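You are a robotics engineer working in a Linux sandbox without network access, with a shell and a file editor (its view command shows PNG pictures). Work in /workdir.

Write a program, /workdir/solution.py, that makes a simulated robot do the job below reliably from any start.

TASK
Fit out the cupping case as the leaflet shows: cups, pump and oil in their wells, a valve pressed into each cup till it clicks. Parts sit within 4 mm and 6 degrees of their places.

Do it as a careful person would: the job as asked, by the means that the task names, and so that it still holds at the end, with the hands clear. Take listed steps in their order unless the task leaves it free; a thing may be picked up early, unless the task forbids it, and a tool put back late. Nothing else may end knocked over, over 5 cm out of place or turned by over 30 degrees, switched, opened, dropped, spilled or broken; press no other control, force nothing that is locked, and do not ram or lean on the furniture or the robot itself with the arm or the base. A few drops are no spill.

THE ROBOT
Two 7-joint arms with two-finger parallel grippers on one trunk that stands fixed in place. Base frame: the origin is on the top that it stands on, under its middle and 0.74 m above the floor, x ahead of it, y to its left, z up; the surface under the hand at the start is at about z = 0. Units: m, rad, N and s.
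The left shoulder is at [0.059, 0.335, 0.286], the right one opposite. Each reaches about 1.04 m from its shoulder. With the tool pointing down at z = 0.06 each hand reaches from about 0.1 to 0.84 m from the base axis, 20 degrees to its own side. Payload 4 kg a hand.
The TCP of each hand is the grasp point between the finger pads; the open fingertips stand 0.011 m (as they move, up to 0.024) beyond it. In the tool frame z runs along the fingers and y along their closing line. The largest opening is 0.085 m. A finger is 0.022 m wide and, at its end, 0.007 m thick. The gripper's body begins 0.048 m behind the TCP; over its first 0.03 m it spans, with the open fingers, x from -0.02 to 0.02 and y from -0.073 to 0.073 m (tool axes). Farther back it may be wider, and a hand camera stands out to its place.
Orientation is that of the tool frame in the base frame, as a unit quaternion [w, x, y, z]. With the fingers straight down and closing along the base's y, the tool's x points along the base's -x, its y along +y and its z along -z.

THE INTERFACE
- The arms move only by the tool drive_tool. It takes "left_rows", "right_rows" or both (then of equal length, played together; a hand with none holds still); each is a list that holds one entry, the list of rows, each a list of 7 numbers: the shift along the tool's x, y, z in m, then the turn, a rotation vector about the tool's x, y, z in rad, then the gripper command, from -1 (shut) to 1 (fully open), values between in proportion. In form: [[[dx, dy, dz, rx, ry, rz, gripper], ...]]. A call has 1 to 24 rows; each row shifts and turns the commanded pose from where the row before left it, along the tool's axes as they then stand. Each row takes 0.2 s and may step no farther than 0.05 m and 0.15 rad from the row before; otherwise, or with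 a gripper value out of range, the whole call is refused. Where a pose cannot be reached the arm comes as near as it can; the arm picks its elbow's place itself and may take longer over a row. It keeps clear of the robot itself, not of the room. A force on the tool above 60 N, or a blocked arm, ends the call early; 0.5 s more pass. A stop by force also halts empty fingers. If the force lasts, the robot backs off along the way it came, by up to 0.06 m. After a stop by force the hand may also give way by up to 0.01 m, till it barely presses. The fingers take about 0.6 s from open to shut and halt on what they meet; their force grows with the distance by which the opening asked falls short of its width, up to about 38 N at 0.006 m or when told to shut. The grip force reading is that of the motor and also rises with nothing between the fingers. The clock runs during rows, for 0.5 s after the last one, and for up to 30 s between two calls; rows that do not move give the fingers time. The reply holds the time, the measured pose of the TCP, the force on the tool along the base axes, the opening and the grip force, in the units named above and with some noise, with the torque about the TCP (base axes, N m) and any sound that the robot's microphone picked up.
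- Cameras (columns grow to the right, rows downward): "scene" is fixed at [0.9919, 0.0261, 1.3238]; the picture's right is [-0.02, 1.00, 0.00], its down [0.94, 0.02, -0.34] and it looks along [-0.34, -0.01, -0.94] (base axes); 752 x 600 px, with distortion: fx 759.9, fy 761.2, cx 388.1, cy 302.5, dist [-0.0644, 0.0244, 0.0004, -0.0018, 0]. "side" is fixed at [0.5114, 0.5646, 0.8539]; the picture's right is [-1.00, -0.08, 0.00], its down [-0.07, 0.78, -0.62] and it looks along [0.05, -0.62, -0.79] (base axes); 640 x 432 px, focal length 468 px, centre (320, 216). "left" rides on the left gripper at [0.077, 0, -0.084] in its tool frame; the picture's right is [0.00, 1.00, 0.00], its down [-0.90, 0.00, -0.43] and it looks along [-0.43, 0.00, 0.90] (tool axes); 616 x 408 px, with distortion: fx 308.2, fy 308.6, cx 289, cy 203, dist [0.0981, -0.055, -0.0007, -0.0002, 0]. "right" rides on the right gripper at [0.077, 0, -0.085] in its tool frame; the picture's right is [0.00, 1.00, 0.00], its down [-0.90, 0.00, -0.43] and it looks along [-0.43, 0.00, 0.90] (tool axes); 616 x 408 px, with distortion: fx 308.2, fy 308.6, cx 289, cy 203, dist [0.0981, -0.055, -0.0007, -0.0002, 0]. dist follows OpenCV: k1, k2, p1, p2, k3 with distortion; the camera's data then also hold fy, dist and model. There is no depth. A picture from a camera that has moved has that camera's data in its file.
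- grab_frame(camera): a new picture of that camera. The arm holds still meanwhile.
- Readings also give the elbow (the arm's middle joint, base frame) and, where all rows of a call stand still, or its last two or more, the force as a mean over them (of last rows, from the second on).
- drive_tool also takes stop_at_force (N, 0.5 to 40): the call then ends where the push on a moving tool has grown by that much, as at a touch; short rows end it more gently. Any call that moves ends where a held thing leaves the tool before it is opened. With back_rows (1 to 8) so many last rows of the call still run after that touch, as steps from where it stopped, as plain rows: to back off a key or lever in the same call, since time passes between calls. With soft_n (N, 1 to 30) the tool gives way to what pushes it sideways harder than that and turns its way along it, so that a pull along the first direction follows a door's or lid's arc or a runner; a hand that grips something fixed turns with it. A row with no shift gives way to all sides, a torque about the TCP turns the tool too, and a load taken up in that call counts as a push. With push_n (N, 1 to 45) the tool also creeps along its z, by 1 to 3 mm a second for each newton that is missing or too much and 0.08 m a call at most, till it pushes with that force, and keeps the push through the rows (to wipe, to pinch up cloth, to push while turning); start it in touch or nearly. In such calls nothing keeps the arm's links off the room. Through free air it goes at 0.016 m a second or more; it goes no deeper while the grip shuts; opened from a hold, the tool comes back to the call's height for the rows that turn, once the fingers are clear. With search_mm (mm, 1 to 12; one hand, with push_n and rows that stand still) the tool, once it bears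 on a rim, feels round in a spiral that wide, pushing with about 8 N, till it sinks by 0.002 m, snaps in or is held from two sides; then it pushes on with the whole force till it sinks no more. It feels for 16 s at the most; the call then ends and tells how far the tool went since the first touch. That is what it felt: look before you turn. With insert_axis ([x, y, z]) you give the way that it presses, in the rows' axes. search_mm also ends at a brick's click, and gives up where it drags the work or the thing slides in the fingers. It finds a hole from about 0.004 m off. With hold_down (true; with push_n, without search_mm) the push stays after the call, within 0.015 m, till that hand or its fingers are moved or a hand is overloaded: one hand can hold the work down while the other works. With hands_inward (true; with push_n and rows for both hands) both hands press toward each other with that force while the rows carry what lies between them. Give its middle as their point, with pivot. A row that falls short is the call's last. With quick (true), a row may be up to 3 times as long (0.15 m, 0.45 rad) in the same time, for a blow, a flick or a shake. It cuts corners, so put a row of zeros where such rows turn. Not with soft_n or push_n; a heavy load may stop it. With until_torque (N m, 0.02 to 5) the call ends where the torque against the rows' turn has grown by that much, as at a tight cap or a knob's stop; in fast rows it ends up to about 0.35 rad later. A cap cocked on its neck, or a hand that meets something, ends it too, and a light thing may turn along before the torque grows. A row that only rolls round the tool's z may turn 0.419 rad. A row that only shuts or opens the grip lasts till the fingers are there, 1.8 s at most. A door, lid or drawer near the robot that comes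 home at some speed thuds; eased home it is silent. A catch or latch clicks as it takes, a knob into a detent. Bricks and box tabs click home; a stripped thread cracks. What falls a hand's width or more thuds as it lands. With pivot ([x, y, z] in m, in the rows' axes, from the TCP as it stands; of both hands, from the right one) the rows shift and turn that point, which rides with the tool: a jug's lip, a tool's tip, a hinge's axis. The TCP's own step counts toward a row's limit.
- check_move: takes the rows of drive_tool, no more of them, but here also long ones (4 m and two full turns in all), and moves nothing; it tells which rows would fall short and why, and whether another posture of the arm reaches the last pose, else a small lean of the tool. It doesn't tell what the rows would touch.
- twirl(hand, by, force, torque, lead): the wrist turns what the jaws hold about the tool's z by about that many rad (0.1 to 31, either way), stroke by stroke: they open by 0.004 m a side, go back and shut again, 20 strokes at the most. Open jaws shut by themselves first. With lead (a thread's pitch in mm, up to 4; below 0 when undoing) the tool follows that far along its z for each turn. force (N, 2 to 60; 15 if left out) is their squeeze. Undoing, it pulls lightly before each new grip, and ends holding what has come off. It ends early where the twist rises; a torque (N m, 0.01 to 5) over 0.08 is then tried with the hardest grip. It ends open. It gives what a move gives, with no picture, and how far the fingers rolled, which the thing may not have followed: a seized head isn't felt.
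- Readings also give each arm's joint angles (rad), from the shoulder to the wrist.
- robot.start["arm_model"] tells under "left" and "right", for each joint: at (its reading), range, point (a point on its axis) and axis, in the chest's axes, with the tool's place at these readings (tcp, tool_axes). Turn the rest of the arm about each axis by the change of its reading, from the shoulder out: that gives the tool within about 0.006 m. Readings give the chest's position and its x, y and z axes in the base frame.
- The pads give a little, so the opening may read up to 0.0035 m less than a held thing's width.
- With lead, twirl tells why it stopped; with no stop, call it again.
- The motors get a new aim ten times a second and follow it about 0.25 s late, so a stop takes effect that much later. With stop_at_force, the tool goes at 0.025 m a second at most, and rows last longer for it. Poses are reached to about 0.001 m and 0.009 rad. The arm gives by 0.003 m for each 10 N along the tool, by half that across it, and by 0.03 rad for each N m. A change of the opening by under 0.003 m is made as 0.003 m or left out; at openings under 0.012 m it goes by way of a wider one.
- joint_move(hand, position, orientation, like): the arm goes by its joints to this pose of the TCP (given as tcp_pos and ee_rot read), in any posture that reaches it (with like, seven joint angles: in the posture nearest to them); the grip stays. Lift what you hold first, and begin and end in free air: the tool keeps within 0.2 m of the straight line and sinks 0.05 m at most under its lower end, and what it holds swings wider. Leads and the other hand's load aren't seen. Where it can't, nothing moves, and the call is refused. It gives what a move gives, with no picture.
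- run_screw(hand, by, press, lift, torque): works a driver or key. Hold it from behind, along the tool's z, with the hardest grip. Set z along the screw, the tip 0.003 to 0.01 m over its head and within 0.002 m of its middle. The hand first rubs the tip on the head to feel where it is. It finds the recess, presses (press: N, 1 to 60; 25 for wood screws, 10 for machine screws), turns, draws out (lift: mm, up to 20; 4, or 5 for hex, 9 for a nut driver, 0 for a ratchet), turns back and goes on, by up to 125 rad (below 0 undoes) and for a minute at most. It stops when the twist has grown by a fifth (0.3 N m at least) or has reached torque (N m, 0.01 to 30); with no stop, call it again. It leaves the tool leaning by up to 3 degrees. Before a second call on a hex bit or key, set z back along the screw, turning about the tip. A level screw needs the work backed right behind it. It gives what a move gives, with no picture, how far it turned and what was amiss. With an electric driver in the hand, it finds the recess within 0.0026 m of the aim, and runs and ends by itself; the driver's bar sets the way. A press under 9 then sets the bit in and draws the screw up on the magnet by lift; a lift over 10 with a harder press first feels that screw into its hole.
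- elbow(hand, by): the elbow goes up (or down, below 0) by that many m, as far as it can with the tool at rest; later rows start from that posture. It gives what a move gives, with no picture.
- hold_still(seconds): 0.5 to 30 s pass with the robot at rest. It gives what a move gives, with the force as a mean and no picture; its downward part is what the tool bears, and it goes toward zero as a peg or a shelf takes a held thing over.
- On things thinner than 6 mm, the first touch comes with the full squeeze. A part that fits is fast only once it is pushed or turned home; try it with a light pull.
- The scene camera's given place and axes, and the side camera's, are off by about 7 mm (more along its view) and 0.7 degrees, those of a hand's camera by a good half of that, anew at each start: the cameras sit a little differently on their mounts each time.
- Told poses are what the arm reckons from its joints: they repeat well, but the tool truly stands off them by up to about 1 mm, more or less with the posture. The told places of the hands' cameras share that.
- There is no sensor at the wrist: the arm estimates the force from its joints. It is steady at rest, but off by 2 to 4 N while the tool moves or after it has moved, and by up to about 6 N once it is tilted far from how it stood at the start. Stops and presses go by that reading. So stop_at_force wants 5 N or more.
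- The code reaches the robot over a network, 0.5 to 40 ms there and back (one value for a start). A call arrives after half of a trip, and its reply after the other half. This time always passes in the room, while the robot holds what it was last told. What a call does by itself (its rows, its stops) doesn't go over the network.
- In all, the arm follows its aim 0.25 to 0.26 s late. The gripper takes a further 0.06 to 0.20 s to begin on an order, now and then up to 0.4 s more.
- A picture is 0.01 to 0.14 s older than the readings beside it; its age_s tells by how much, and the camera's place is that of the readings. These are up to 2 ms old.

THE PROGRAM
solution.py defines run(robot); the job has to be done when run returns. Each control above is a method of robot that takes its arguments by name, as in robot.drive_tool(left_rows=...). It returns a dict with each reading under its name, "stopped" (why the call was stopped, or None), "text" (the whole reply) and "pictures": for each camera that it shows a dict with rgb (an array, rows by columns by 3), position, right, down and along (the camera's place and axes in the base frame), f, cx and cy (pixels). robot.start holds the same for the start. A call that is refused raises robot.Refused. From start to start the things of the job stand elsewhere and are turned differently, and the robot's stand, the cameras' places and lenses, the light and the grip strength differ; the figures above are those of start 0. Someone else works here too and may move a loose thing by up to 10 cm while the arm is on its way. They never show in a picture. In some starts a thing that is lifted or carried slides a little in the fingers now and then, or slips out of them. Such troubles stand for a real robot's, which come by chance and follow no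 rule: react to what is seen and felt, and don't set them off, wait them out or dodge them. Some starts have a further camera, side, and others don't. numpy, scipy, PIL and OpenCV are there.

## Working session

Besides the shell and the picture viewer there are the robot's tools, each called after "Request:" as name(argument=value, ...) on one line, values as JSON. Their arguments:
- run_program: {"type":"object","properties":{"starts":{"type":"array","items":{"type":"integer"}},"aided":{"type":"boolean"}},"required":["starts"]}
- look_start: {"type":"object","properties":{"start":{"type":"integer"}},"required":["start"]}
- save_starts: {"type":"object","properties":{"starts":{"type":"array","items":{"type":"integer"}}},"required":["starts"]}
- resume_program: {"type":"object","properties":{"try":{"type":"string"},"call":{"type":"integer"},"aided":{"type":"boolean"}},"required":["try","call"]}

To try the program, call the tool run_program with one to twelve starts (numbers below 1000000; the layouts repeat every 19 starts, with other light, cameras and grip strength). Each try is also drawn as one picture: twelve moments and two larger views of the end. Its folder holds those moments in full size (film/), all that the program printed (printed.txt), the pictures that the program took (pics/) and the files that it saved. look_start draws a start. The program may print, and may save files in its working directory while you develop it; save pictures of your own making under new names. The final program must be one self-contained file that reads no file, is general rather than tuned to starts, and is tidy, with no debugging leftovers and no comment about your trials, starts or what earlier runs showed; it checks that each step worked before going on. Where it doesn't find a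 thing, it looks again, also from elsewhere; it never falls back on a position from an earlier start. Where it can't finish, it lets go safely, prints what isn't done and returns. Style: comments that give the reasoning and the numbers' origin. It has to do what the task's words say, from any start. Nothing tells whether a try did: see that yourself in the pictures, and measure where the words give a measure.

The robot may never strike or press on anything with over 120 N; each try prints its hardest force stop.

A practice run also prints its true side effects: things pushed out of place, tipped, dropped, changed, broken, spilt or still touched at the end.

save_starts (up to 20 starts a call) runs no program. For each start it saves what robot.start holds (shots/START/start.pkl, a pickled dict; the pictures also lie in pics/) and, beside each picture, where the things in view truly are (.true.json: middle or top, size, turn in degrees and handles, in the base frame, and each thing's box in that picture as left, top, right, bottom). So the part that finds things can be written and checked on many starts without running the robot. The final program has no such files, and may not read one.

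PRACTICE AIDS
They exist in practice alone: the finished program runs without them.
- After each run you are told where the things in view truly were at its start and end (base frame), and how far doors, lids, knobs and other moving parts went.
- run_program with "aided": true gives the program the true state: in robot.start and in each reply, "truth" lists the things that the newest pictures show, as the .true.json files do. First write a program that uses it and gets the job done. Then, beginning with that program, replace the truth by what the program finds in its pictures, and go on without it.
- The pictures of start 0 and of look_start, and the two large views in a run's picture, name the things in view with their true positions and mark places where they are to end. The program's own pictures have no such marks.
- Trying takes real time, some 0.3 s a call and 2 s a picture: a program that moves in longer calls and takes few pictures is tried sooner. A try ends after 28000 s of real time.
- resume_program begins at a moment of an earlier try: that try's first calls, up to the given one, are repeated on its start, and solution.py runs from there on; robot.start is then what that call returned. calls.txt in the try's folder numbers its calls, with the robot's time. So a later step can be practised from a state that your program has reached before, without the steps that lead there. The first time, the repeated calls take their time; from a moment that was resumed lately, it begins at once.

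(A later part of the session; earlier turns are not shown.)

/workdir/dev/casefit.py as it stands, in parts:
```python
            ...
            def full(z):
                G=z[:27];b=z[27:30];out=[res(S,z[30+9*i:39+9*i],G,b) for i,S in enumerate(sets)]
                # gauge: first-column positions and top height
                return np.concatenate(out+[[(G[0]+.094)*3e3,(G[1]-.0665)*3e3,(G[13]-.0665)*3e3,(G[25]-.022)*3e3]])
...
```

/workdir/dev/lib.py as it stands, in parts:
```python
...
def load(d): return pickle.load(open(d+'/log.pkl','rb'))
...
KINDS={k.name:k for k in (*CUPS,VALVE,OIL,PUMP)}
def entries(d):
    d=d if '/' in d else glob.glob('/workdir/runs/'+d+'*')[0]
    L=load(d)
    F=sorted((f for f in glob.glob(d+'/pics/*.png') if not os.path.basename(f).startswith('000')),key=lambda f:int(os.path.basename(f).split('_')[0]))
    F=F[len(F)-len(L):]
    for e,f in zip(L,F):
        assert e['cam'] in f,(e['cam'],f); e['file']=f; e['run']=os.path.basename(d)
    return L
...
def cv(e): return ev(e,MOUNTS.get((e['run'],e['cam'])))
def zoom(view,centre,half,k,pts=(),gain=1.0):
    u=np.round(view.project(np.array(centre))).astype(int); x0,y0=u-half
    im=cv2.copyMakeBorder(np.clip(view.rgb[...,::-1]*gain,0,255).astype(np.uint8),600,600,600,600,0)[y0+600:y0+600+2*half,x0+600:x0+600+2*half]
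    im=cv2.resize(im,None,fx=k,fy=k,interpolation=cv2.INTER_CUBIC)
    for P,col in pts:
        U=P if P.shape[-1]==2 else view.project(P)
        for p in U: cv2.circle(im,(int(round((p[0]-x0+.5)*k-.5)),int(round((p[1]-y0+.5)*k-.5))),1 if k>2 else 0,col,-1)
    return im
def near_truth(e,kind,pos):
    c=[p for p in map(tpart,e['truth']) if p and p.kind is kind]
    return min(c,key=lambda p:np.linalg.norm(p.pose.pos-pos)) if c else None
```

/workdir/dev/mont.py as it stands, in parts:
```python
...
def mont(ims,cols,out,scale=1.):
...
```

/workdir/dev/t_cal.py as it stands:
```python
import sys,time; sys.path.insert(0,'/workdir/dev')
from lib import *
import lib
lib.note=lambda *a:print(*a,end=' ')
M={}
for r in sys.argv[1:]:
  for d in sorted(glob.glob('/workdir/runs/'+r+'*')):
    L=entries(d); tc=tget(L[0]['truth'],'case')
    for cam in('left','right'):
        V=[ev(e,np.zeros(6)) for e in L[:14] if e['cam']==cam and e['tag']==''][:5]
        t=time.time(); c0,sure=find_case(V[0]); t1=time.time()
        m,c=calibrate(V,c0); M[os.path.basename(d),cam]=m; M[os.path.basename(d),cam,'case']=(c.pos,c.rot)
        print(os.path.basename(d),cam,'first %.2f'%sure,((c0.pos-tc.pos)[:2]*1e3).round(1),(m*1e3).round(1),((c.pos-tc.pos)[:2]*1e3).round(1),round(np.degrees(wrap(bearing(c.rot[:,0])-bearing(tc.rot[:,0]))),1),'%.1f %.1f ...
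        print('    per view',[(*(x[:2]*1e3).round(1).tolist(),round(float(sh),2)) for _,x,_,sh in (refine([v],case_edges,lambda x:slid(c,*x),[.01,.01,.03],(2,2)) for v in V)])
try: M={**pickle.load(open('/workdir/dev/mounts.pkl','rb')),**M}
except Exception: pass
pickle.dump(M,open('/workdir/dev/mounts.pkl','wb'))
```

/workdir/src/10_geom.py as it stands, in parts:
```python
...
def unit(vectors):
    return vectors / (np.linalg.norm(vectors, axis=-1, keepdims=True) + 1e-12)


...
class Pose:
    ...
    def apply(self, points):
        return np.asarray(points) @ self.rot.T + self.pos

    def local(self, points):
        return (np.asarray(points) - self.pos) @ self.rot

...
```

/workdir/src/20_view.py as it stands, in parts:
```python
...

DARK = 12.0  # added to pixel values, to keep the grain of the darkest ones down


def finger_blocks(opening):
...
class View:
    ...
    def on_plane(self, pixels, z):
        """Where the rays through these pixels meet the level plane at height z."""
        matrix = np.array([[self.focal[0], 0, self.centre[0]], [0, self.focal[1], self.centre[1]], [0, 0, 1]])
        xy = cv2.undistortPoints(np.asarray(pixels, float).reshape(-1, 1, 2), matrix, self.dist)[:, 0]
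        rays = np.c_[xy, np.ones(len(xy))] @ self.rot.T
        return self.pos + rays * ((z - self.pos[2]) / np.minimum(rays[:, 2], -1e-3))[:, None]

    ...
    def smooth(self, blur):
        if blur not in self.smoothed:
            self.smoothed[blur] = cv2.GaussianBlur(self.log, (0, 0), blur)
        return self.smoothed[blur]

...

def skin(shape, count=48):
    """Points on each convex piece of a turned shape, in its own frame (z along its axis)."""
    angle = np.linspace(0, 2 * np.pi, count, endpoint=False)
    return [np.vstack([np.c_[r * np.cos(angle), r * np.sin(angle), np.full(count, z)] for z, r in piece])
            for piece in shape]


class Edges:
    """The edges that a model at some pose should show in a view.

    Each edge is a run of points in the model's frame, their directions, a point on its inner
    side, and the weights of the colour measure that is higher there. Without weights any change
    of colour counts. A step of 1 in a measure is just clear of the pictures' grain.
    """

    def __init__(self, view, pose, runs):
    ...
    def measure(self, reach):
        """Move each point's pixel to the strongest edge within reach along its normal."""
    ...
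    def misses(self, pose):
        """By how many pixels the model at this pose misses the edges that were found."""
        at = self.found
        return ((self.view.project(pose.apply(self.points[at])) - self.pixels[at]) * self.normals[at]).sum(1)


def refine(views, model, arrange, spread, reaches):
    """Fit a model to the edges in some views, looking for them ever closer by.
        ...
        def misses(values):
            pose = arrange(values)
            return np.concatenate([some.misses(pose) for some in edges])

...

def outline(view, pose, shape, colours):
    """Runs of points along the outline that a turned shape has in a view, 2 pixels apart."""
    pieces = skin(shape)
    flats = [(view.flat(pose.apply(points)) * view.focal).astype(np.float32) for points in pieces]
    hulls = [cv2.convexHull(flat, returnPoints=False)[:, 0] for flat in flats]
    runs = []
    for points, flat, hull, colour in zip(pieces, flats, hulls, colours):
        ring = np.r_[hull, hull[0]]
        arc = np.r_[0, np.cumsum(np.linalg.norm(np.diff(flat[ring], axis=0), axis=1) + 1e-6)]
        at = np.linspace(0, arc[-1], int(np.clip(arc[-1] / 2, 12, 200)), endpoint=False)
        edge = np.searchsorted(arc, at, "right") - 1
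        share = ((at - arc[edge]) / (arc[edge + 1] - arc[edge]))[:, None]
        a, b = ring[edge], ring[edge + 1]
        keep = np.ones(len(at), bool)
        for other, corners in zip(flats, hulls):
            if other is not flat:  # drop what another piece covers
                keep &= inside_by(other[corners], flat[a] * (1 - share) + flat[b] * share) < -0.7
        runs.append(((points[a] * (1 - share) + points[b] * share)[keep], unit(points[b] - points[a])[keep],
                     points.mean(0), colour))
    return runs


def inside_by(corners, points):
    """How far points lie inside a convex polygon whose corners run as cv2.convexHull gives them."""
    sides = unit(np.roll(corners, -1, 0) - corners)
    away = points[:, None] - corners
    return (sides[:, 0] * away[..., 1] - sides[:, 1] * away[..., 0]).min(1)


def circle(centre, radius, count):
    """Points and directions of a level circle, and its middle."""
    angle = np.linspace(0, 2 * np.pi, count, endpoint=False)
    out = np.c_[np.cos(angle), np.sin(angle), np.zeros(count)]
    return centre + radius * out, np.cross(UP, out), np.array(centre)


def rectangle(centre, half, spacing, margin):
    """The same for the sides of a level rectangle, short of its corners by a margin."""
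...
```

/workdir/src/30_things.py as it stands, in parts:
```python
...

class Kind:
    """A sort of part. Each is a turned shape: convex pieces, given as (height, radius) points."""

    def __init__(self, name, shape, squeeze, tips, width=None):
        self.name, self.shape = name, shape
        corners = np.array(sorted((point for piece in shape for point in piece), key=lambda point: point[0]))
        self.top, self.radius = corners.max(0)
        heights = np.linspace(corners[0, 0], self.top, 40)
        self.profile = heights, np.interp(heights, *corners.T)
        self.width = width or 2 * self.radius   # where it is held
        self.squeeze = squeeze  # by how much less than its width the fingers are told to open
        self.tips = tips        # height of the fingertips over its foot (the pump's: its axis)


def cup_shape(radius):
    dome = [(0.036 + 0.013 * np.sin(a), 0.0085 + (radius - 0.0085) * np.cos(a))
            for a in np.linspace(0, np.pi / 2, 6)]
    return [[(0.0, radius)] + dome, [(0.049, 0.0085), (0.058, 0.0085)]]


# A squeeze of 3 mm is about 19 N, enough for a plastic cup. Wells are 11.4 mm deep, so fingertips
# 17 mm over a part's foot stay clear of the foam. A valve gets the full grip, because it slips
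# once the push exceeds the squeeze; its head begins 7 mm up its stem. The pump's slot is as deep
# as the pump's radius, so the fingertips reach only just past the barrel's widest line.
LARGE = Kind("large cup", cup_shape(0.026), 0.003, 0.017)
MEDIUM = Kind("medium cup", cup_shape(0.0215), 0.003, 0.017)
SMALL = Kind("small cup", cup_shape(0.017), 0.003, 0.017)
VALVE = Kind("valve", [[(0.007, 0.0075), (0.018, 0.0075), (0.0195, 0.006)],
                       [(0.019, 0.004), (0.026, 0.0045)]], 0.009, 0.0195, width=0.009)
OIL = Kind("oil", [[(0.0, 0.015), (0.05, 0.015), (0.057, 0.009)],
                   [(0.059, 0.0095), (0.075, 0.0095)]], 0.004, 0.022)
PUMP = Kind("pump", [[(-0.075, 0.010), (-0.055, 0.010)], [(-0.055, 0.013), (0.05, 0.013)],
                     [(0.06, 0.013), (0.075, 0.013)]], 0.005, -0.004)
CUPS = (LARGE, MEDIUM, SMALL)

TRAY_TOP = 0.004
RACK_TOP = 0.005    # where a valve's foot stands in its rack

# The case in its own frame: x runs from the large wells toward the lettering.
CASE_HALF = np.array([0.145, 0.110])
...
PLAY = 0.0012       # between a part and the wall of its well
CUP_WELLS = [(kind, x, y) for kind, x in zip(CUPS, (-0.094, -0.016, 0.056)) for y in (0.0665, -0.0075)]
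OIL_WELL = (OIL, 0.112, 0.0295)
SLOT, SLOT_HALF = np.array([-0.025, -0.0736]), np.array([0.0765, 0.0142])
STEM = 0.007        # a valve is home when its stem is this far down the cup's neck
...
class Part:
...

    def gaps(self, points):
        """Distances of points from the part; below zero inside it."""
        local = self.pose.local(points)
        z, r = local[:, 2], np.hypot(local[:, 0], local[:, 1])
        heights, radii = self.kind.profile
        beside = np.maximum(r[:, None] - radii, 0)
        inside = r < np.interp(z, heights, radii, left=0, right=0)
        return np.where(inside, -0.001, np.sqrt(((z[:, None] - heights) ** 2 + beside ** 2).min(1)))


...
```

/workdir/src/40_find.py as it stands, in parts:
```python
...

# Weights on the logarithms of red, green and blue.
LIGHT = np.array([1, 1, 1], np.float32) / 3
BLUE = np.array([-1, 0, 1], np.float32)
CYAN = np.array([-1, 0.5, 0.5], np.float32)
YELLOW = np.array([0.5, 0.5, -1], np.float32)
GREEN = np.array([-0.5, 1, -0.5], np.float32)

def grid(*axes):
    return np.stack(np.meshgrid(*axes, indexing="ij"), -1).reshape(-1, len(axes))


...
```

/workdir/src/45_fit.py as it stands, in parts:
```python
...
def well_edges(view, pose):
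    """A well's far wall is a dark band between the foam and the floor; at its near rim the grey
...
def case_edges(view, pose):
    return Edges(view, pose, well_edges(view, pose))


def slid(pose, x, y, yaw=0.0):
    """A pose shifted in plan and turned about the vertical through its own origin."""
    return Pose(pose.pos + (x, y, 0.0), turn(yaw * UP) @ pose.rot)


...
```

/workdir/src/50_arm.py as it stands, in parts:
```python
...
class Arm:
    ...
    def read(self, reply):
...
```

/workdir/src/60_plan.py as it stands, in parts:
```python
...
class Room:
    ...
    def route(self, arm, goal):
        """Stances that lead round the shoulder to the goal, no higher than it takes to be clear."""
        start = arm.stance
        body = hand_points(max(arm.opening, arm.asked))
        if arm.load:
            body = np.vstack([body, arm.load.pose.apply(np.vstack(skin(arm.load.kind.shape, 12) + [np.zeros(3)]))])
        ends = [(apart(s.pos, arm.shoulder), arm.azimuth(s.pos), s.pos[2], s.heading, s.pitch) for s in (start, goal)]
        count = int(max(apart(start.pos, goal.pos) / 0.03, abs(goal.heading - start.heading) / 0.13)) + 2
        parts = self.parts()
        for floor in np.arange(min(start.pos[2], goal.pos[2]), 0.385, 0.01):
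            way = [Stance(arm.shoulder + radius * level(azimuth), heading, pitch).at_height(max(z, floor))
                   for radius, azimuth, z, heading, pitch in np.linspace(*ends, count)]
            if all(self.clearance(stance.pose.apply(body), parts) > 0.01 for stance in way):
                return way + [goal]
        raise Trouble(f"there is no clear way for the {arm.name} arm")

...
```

View /workdir/v/a.png

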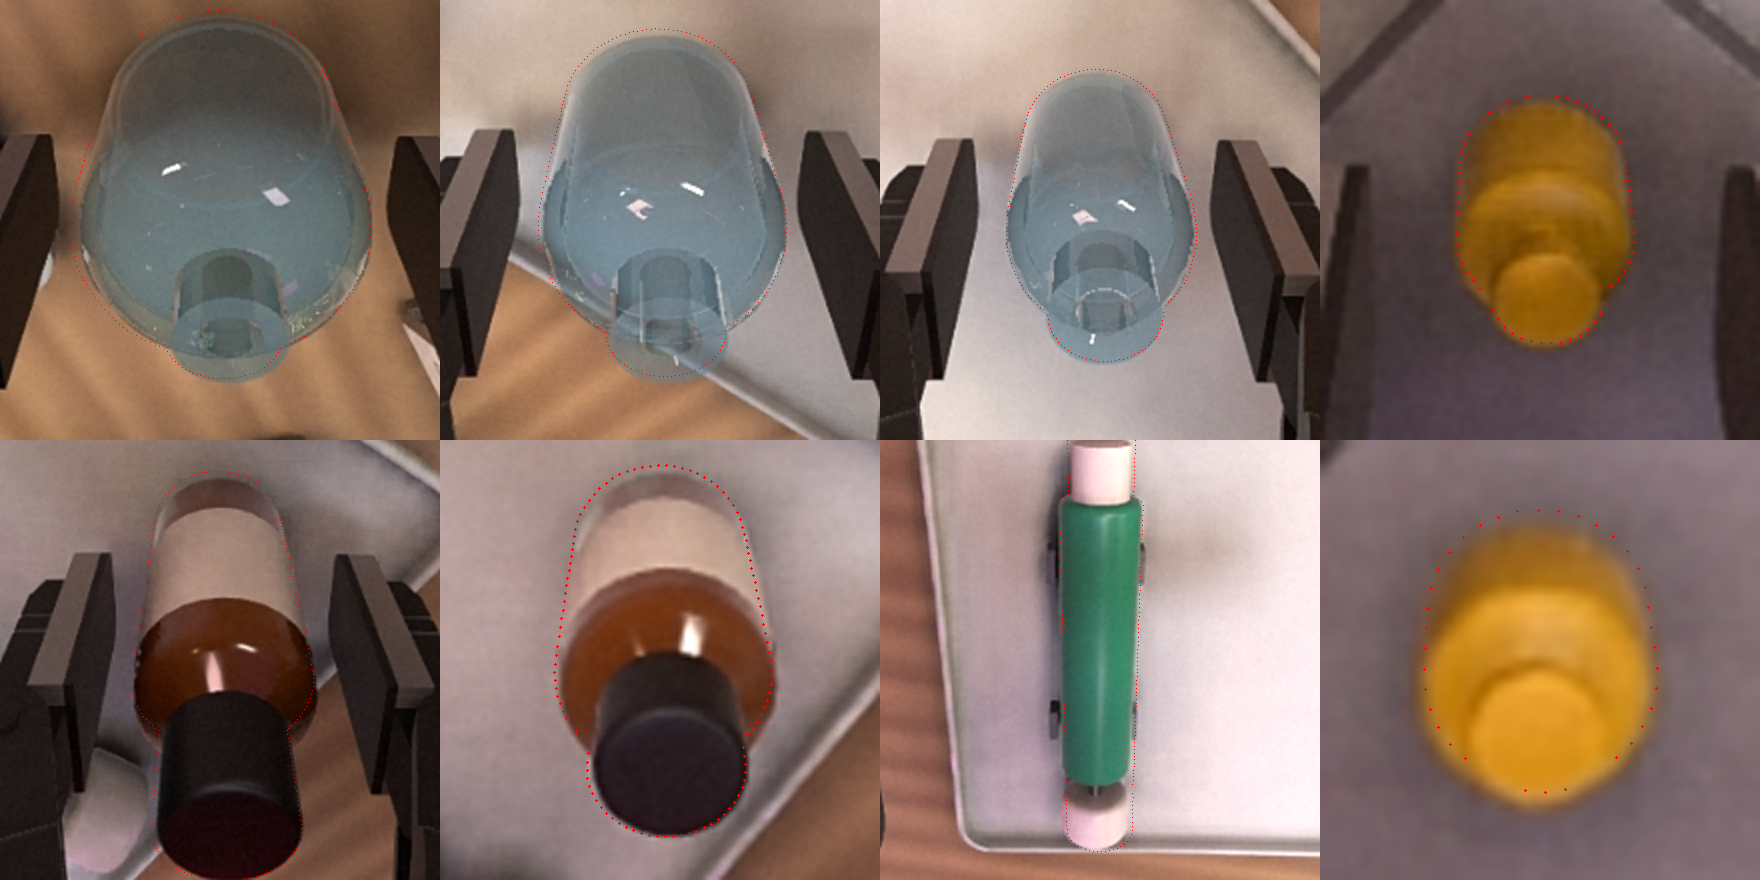

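```bash
cd /workdir; python3 - <<'E'
def sub(f,a,b):
    s=open(f).read(); assert a in s,(f,a); open(f,'w').write(s.replace(a,b))
# colour measures move to the picture section
s=open('src/40_find.py').read(); a=s.index('# Weights on the log'); b=s.index('def grid')
cols=s[a:b].rstrip()+'\nANY = np.zeros(3, np.float32)\n'; open('src/40_find.py','w').write(s[:a].rstrip()+'\n\n'+s[b:])
sub('src/20_view.py','DARK = 12.0  # added to pixel values, to keep the grain of the darkest ones down\n','DARK = 12.0  # added to pixel values, to keep the grain of the darkest ones down\n\n'+cols)
s=open('src/20_view.py').read()
a=s.index('def skin'); b=s.index('class Edges'); s=s[:a]+s[b:]
a=s.index('def outline'); b=s.index('def inside_by')
s=s[:a]+'''def outline(view, pose, kind):
    """Runs of points, 2 pixels apart, along the outlines that a part's pieces have in a view."""
    camera = pose.local(view.pos)[2]
    flats = [(view.flat(pose.apply(points)) * view.focal).astype(np.float32) for points in kind.pieces]
    pieces = list(zip(kind.pieces, kind.colours, flats, (cv2.convexHull(f, returnPoints=False)[:, 0] for f in flats)))
    runs = []
    for k, (points, colour, flat, hull) in enumerate(pieces):
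        ring = np.r_[hull, hull[0]]
        arc = np.r_[0, np.cumsum(np.linalg.norm(np.diff(flat[ring], axis=0), axis=1) + 1e-6)]
        at = np.linspace(0, arc[-1], int(np.clip(arc[-1] / 2, 12, 200)), endpoint=False)
        edge = np.searchsorted(arc, at, "right") - 1
        share = ((at - arc[edge]) / (arc[edge + 1] - arc[edge]))[:, None]
        a, b = ring[edge], ring[edge + 1]
        keep = np.ones(len(at), bool)
        for j, (_, other_colour, other, corners) in enumerate(pieces):
            # An outline doesn't show behind another piece, nor before one of its own colour.
            behind = camera > points[:, 2].max() if j > k else camera < points[:, 2].min()
            if j != k and (behind or np.array_equal(colour, other_colour)):
                keep &= inside_by(other[corners], flat[a] * (1 - share) + flat[b] * share) < -0.7
        runs.append(((points[a] * (1 - share) + points[b] * share)[keep], unit(points[b] - points[a])[keep],
                     points.mean(0), colour))
    return runs


'''+s[b:]
open('src/20_view.py','w').write(s)

s=open('src/30_things.py').read()
a=s.index('class Kind'); b=s.index('TRAY_TOP =')
s=s[:a]+'''class Kind:
    """A sort of part. Each is a turned shape: convex pieces along its z, each given by the colour
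    measure in which it stands out and by the (height, radius) points of its side."""

    def __init__(self, name, shape, squeeze, tips, width=None):
        self.name = name
        self.colours = [colour for colour, _ in shape]
        self.pieces = [np.vstack([circle((0, 0, z), r, 48)[0] for z, r in side]) for _, side in shape]
        corners = np.array([point for _, side in shape for point in side])
        self.top, self.radius = corners.max(0)
        heights = np.linspace(corners[0, 0], self.top, 40)
        self.profile = heights, np.interp(heights, *corners.T)
        self.width = width or 2 * self.radius   # where it is held
        self.squeeze = squeeze  # by how much less than its width the fingers are told to open
        self.tips = tips        # height of the fingertips over its foot (the pump's: its axis)


def cup_shape(radius):
    dome = [(0.036 + 0.013 * np.sin(a), 0.0085 + (radius - 0.0085) * np.cos(a))
            for a in np.linspace(0, np.pi / 2, 6)]
    return [(25 * CYAN, [(0.0, radius)] + dome), (25 * CYAN, [(0.049, 0.0085), (0.058, 0.0085)])]


# A squeeze of 3 mm is about 19 N, enough for a plastic cup. Wells are 11.4 mm deep, so fingertips
# 17 mm over a part's foot stay clear of the foam. A valve is held by its knob with the full grip,
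# the fingertips just over its shoulder, so that they can push on that. The pump's slot is as deep
# as the pump's radius, so the fingertips reach only just past the barrel's widest line.
LARGE = Kind("large cup", cup_shape(0.026), 0.003, 0.017)
MEDIUM = Kind("medium cup", cup_shape(0.0215), 0.003, 0.017)
SMALL = Kind("small cup", cup_shape(0.017), 0.003, 0.017)
VALVE = Kind("valve", [(4 * YELLOW, [(0.007, 0.0075), (0.018, 0.0075), (0.0195, 0.006)]),
                       (4 * YELLOW, [(0.0195, 0.004), (0.026, 0.0045)])], 0.009, 0.0195, width=0.009)
OIL = Kind("oil", [(ANY, [(0.0, 0.015), (0.045, 0.015)]), (-5 * LIGHT, [(0.045, 0.015), (0.05, 0.015), (0.057, 0.009)]),
                   (-4 * LIGHT, [(0.059, 0.0095), (0.075, 0.0095)])], 0.004, 0.022)
PUMP = Kind("pump", [(ANY, [(-0.075, 0.010), (-0.055, 0.010)]), (8 * GREEN, [(-0.055, 0.013), (0.05, 0.013)]),
                     (ANY, [(0.06, 0.013), (0.075, 0.013)])], 0.005, -0.004)
CUPS = (LARGE, MEDIUM, SMALL)

'''+s[b:]
s=s.replace('for y in (0.0665, -0.0075)]','for y in (0.066, -0.008)]').replace('0.112, 0.0295)','0.112, 0.029)').replace('-0.025, -0.0736','-0.025, -0.074')
s=s.replace('''    def gaps(self, points):''','''    def bodies(self):
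        return [self.pose.apply(points) for points in self.kind.pieces]

    def gaps(self, points):''')
open('src/30_things.py','w').write(s)
sub('src/60_plan.py','np.vstack([body, arm.load.pose.apply(np.vstack(skin(arm.load.kind.shape, 12) + [np.zeros(3)]))])','np.vstack([body, np.vstack(arm.load.bodies())[::4], arm.load.pose.pos])')
sub('src/45_fit.py','''    return Edges(view, pose, well_edges(view, pose))
''','''    """The wells, and the blue rim where it stands against what lies beyond."""
    points, directions, middle = rectangle((0, 0, 0.0208), CASE_HALF, 0.003, 0.012)
    beyond = ((points - pose.local(view.pos)) * points * (1 - np.abs(directions)))[:, :2].sum(1) > 0
    return Edges(view, pose, well_edges(view, pose) + [(points[beyond], directions[beyond], middle, 6 * BLUE)])
''')
E
python3 dev/t_cal.py 009 014 | grep -v "per view"
cat > dev/t_shape.py <<'E'
# fit shape parameters on look+around pairs
import sys; sys.path.insert(0,'/workdir/dev')
from lib import *
from scipy.optimize import least_squares
RUNS=('009_start0','014_start1','014_start2','014_start5','014_start10')
def pairs(kinds):
    for r in RUNS:
        L=entries('runs/'+r)
        for i,e in enumerate(L):
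            if e['tag']=='around':
                k=KINDS[L[i+1]['load'][0]]
                if k in kinds: yield r,k,[cv(L[i-1]),cv(e)],near_truth(e,k,e['p']*(1,1,0)).pose
def fit(views,kind,pose):
    n=4 if kind.name=='pump' else 3
    def arr(x): p=slid(pose,x[0],x[1],x[3] if n==4 else 0); p.pos[2]+=x[2]; return p
    return refine(views,lambda v,p:Edges(v,p,outline(v,p,kind)),arr,[.004,.004,.004,.03][:n],(6,3,2,2))
if __name__=='__main__':
  for kinds in ([LARGE],[MEDIUM],[SMALL],[VALVE],[OIL],[PUMP]):
    X=[];R=[]
    for r,k,V,pose in pairs(kinds):
        p,x,h,sh=fit(V,k,pose); X.append([*(V[1].tool.rot.T@x[:3]*1e3),sh])
        v=V[1];E=Edges(v,p,outline(v,p,k)).measure(4); m=-E.misses(p); P=E.points[E.found]
        mm=m*np.linalg.norm(p.apply(P)-v.pos,axis=1)/v.focal[0]*1e3
        R+=list(zip(P[:,2],np.hypot(*P[:,:2].T),mm,np.abs(E.normals[E.found][:,0])>.7))
    X=np.array(X);R=np.array(R);print(k.name,len(X),'tool xyz, share: mean',X.mean(0).round(2),'sd',X.std(0).round(2))
    zs=np.unique(np.round(R[:,0]/.004))
    for side in (1,0): print('   side' if side else '   ends',[(int(z*4),round(float(np.median(R[m,2])),2)) for z in zs for m in [(np.round(R[:,0]/.004)==z)&(R[:,3]==side)] if m.sum()>15])
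E
python3 dev/t_shape.py
```

```text
calibrated 3050 0.9713375796178344 009_start0 left first 0.86 [4.6 4.1] [ 4.1  3.3 -0.5 -5.3 -9.3  0. ] [0.6 0.2] -0.2 1.0 0.3 s
calibrated 3127 0.99143944197844 009_start0 right first 0.89 [0.9 6. ] [-1.7  1.7  0.7 -7.6 -6.3 -3.9] [ 0.3 -0.2] -0.3 1.1 0.3 s
calibrated 2795 0.9598214285714286 014_start1 left first 0.88 [ 4.3 -3.2] [-4.9  1.   1.8  0.2 -4.3 -0.1] [-0.2 -0. ] -0.6 0.9 0.3 s
calibrated 3132 0.9895734597156398 014_start1 right first 0.91 [-0.1 -2.6] [-0.5 -3.   2.6  2.1  0.1  4.9] [-1.5  0.4] -1.0 1.1 0.3 s
calibrated 3056 0.9902786779001944 014_start10 left first 0.85 [-1.   3.8] [ 1.   3.4 -3.6  4.5  5.7 -3.4] [-0.2  0.6] 0.1 0.9 0.3 s
calibrated 2860 0.9619912546249579 014_start10 right first 0.83 [3.4 1.9] [-2.   2.1  3.7  6.4 -2.7 -1.4] [1.  0.3] 0.5 0.8 0.3 s
calibrated 2963 0.9863515312916112 014_start2 left first 0.88 [ 2.6 -1.8] [-1.5 -0.7  2.8  1.5 -3.3 -1.2] [1.2 0.6] -0.4 0.8 0.3 s
calibrated 2755 0.9693877551020408 014_start2 right first 0.86 [-2.4  0.1] [ 1.6  0.4 -1.3 -1.4  1.3  0.7] [0.1 0.3] 0.3 0.8 0.3 s
calibrated 3026 0.9764440141981284 014_start5 left first 0.89 [-1.5 -2.5] [ 0.5 -1.   3.   1.9 -5.5 -3.4] [-0.9 -1. ] -0.2 0.9 0.3 s
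calibrated 2995 0.9730344379467186 014_start5 right first 0.89 [1.  1.2] [-1.7 -3.1  3.1 -1.2 -1.2  0.4] [-1.7  1.4] -0.0 1.0 0.3 s
large cup 10 tool xyz, share: mean [-0.43 -0.73  1.48  0.65] sd [1.08 0.83 0.63 0.09]
   side [(0, 0.06), (4, 0.21), (8, 0.17), (12, 0.12), (16, 0.15), (20, 0.16), (24, 0.12), (28, -0.1), (32, -0.1), (36, -0.13), (40, -0.15), (44, -0.12), (56, 0.83)]
   ends [(0, -0.2), (40, 0.14), (44, 0.06), (56, 1.18), (60, 1.25)]
medium cup 10 tool xyz, share: mean [-0.38 -0.58  0.34  0.61] sd [0.9  0.72 0.32 0.02]
   side [(0, 0.08), (4, 0.1), (8, 0.06), (12, 0.04), (16, 0.05), (20, 0.02), (24, -0.22), (28, -0.4), (32, -0.17), (36, -0.32), (40, -0.8), (44, -0.71), (56, 0.07), (60, 0.07)]
   ends [(0, -0.06), (44, -0.62), (48, -0.56), (56, 0.07), (60, 0.08)]
small cup 10 tool xyz, share: mean [-0.58 -0.55  0.33  0.7 ] sd [1.04 0.51 0.22 0.03]
   side [(0, 0.09), (4, 0.11), (8, 0.07), (12, 0.05), (16, 0.09), (20, 0.04), (24, -0.01), (28, -0.28), (32, -0.18), (36, -0.25), (40, -0.51), (44, -0.67), (48, -0.53), (56, 0.04), (60, 0.02)]
   ends [(0, -0.04), (44, -0.7), (48, -0.52), (56, 0.08), (60, 0.08)]
valve 30 tool xyz, share: mean [-1.77 -0.56  2.37  0.87] sd [0.98 0.73 0.55 0.05]
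   side [(8, -0.27), (12, -0.47), (16, 0.0), (20, 0.05), (24, -0.08), (28, -0.17)]
   ends [(8, -0.09), (16, 0.25), (20, 0.22), (24, -0.11), (28, -0.1)]
oil 5 tool xyz, share: mean [-1.61 -0.6   1.03  0.6 ] sd [0.68 0.67 1.02 0.05]
   side [(0, 0.05), (4, 0.28), (8, 0.27), (12, 0.38), (16, 0.46), (20, 0.44), (24, 0.43), (28, 0.33), (32, 0.41), (36, 0.41), (40, -0.52), (44, 0.16), (48, 0.49), (52, 0.64), (60, -0.34), (64, 0.04), (68, 0.05), (72, 0.08), (76, -0.16)]
   ends [(0, -0.24), (44, -0.19), (48, 1.21), (60, -0.92), (76, -0.02)]
pump 5 tool xyz, share: mean [-2.42 -0.59  5.62  0.6 ] sd [0.51 1.03 0.54 0.03]
   side [(-76, -0.88), (-72, -0.52), (-68, -0.22), (-64, -0.99), (-60, -0.88), (-56, -0.08), (-52, 0.23), (-48, 0.1), (-44, 0.19), (-40, 0.08), (-36, 0.02), (-32, 0.09), (-28, 0.16), (-24, 0.36), (-20, 0.29), (-16, 0.38), (-12, 0.45), (-4, 0.35), (0, 0.23), (4, 0.3), (8, 0.28), (12, 0.09), (16, -0.07), (20, -0.07), (24, 0.21), (28, 0.18), (32, 0.21), (36, 0.42), (40, 0.37), (44, 0.46), (48, 0.13), (60, -0.22), (64, 0.35), (68, 0.28)]
   ends [(-76, -0.07), (-56, 0.81), (48, -0.4)]
```

```bash
cd /workdir; python3 - <<'E'
import sys; sys.path.insert(0,'dev')
from t_shape import *
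ims=[];ims2=[]
seen=set()
for r,k,V,pose in pairs(CUPS):
    if r not in('014_start2',) or k in seen: continue
    seen.add(k)
    p,x,h,sh=fit(V,k,pose); v=V[1]; E=Edges(v,p,outline(v,p,k)).measure(4)
    c=p.apply((0,0,.04))
    ims.append(zoom(v,c,100,3,[(p.apply(E.points),(0,0,255)),(E.pixels[E.found],(0,255,0))],1.2))
    w=copy.copy(v); m=v.smooth(0.7)@CYAN; w.rgb=np.repeat(np.clip(128+(m-np.median(m))*350,0,255)[...,None],3,2)
    ims2.append(zoom(w,c,100,3))
mont(ims+ims2,3,'v/a.png')
E
```

```text
(no output)
```

View /workdir/v/a.png

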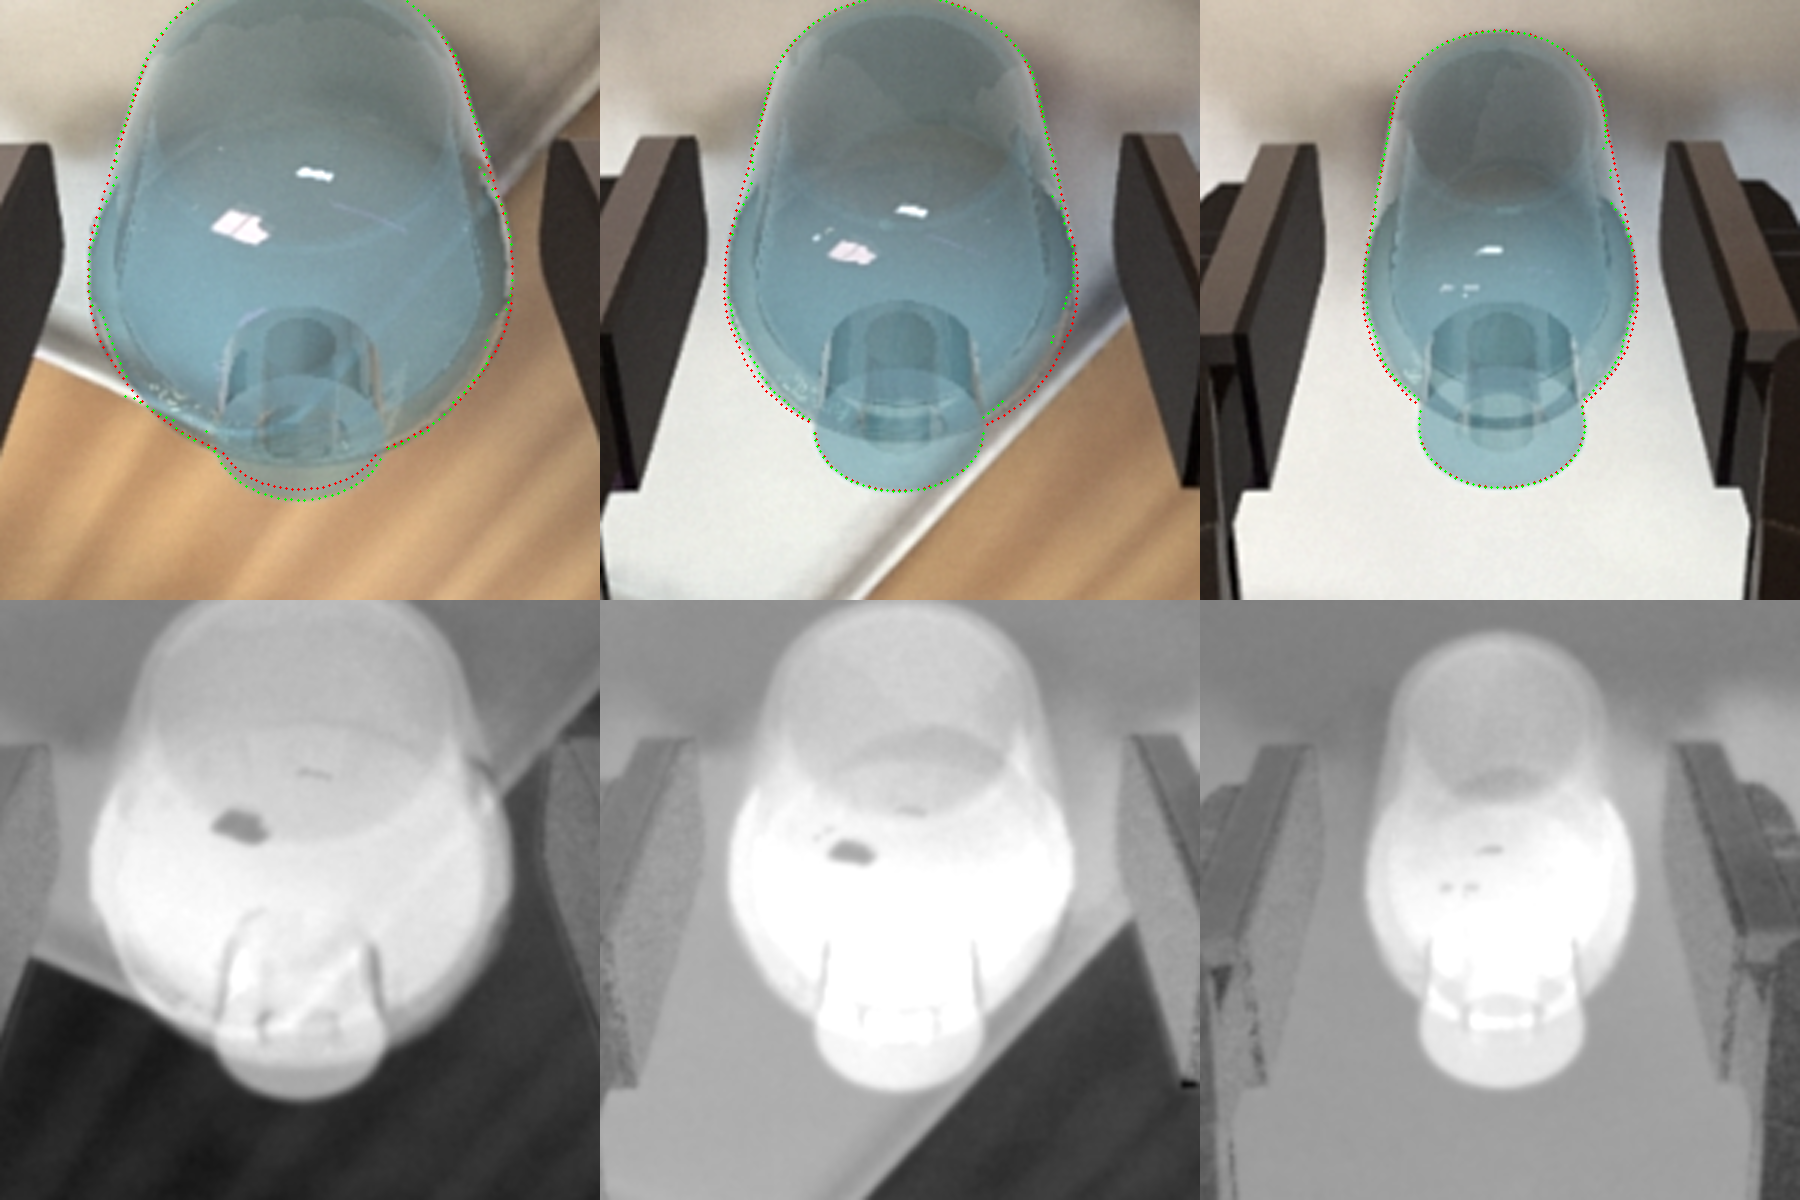

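```bash
cd /workdir; cat > dev/t_shape2.py <<'E'
import sys; sys.path.insert(0,'/workdir/dev')
from t_shape import *
def cup(R): 
    return lambda q:[(25*CYAN,[(0.0,R)]+[(q[0]+(q[1]-q[0])*np.sin(a),q[2]+(R-q[2])*np.cos(a)) for a in np.linspace(0,np.pi/2,8)]),(25*CYAN,[(0.049,q[3]),(0.058,q[3])])]
JOBS={'large':(LARGE,cup(.026),[.033,.049,.0085,.0085]),'medium':(MEDIUM,cup(.0215),[.033,.049,.0085,.0085]),'small':(SMALL,cup(.017),[.033,.049,.0085,.0085]),
 'valve':(VALVE,lambda q:[(4*YELLOW,[(q[0],q[1]),(q[2],q[1]),(q[3],q[4])]),(4*YELLOW,[(.022,q[5]),(q[6],q[5])])],[.008,.0075,.018,.0195,.006,.0045,.026]),
 'oil':(OIL,lambda q:[(ANY,[(q[0],q[1]),(q[2],q[1])]),(-5*LIGHT,[(q[2],q[1]),(q[3],q[1]),(q[4],q[5])]),(-4*LIGHT,[(q[6],q[7]),(q[8],q[7])])],[0,.015,.045,.05,.057,.009,.06,.0095,.075]),
 'pump':(PUMP,lambda q:[(ANY,[(q[0],q[1]),(q[2],q[1])]),(8*GREEN,[(q[2],q[3]-.002),(q[2]+.002,q[3]),(q[4]-.002,q[3]),(q[4],q[3]-.002)]),(ANY,[(q[5],q[6]),(q[7],q[6])])],[-.075,.01,-.055,.013,.05,.06,.013,.075])}
for name in sys.argv[1:]:
    K,shape,q=JOBS[name]; q=np.array(q,float); q0=q.copy(); D=list(pairs([K]))[:15]
    X=np.zeros((len(D),4))
    def pose(i,x): p=slid(D[i][3],x[0],x[1],x[3]); p.pos[2]+=x[2]; return p
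    for reach in (6,4,3,2,2):
        k=Kind(K.name,shape(q),0,0); M=[]
        for i,d in enumerate(D):
            for v in d[2]:
                runs=outline(v,pose(i,X[i]),k)
                for j,run in enumerate(runs):
                    if len(run[0])<3: continue
                    E=Edges(v,pose(i,X[i]),[run]).measure(reach)
                    if E.found.sum(): M.append((i,v,j,v.flat(v.on_plane(E.pixels[E.found][::2],-.1))*v.focal))
        def res(z):
            k=Kind(K.name,shape(z[:len(q)]),0,0); X=z[len(q):].reshape(-1,4); out=[]
            for i,v,j,px in M:
                f=v.flat(pose(i,X[i]).apply(k.pieces[j]))*v.focal
                out.append(inside_by(f[cv2.convexHull(f.astype(np.float32),returnPoints=False)[:,0]],px))
            return np.concatenate(out)
        z=np.r_[q,X.ravel()]; z0=np.r_[q0,np.zeros(X.size)]; sp=np.r_[np.full(len(q),.002),np.tile([.0008,.0008,.0002,.02],len(D))]
        for it in range(3):
            r=res(z); J=np.column_stack([(res(z+s)-r)/2e-5 for s in np.eye(len(z))*2e-5]); w=1/(1+(r/(.3+reach/6))**2)
            z=z-np.linalg.solve(J.T*w@J+np.diag(2/sp**2),J.T@(w*r)+2*(z-z0)/sp**2)
        q=z[:len(q)]; X=z[len(q):].reshape(-1,4)
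    print(name,(q*1e3).round(2),'median miss %.2f'%np.median(abs(r)),'mean tool xyz',np.mean([d[2][1].tool.rot.T@x[:3] for d,x in zip(D,X)],0).round(4)*1e3,'sd z',X[:,2].std()*1e3,flush=True)
E
(python3 dev/t_shape2.py large medium small > /tmp/a.txt &  python3 dev/t_shape2.py valve oil pump > /tmp/b.txt; wait); cat /tmp/a.txt /tmp/b.txt
```

```text
large [31.57 49.15  9.52  8.46] median miss 0.26 mean tool xyz [ 0.  -0.7 -0. ] sd z 0.11504176036751962
medium [30.24 49.52  8.8   8.46] median miss 0.27 mean tool xyz [-0.2 -0.6 -0. ] sd z 0.12916551697660372
small [31.35 49.34  7.91  8.43] median miss 0.23 mean tool xyz [-0.4 -0.5  0. ] sd z 0.06186827820817755
valve [ 6.99  7.08 19.07 19.5   6.    4.36 25.72] median miss 0.22 mean tool xyz [-0.1 -0.1  0. ] sd z 0.03852209838552948
oil [ 2.51 15.01 46.06 51.68 57.    9.   60.15  9.31 74.52] median miss 0.29 mean tool xyz [-0.4 -0.6 -0. ] sd z 0.10255245264526625
pump [-73.7    8.86 -57.39  12.51  45.68  59.16  12.71  73.18] median miss 0.26 mean tool xyz [ 0.3 -0.7 -0. ] sd z 0.06278628643314046
```

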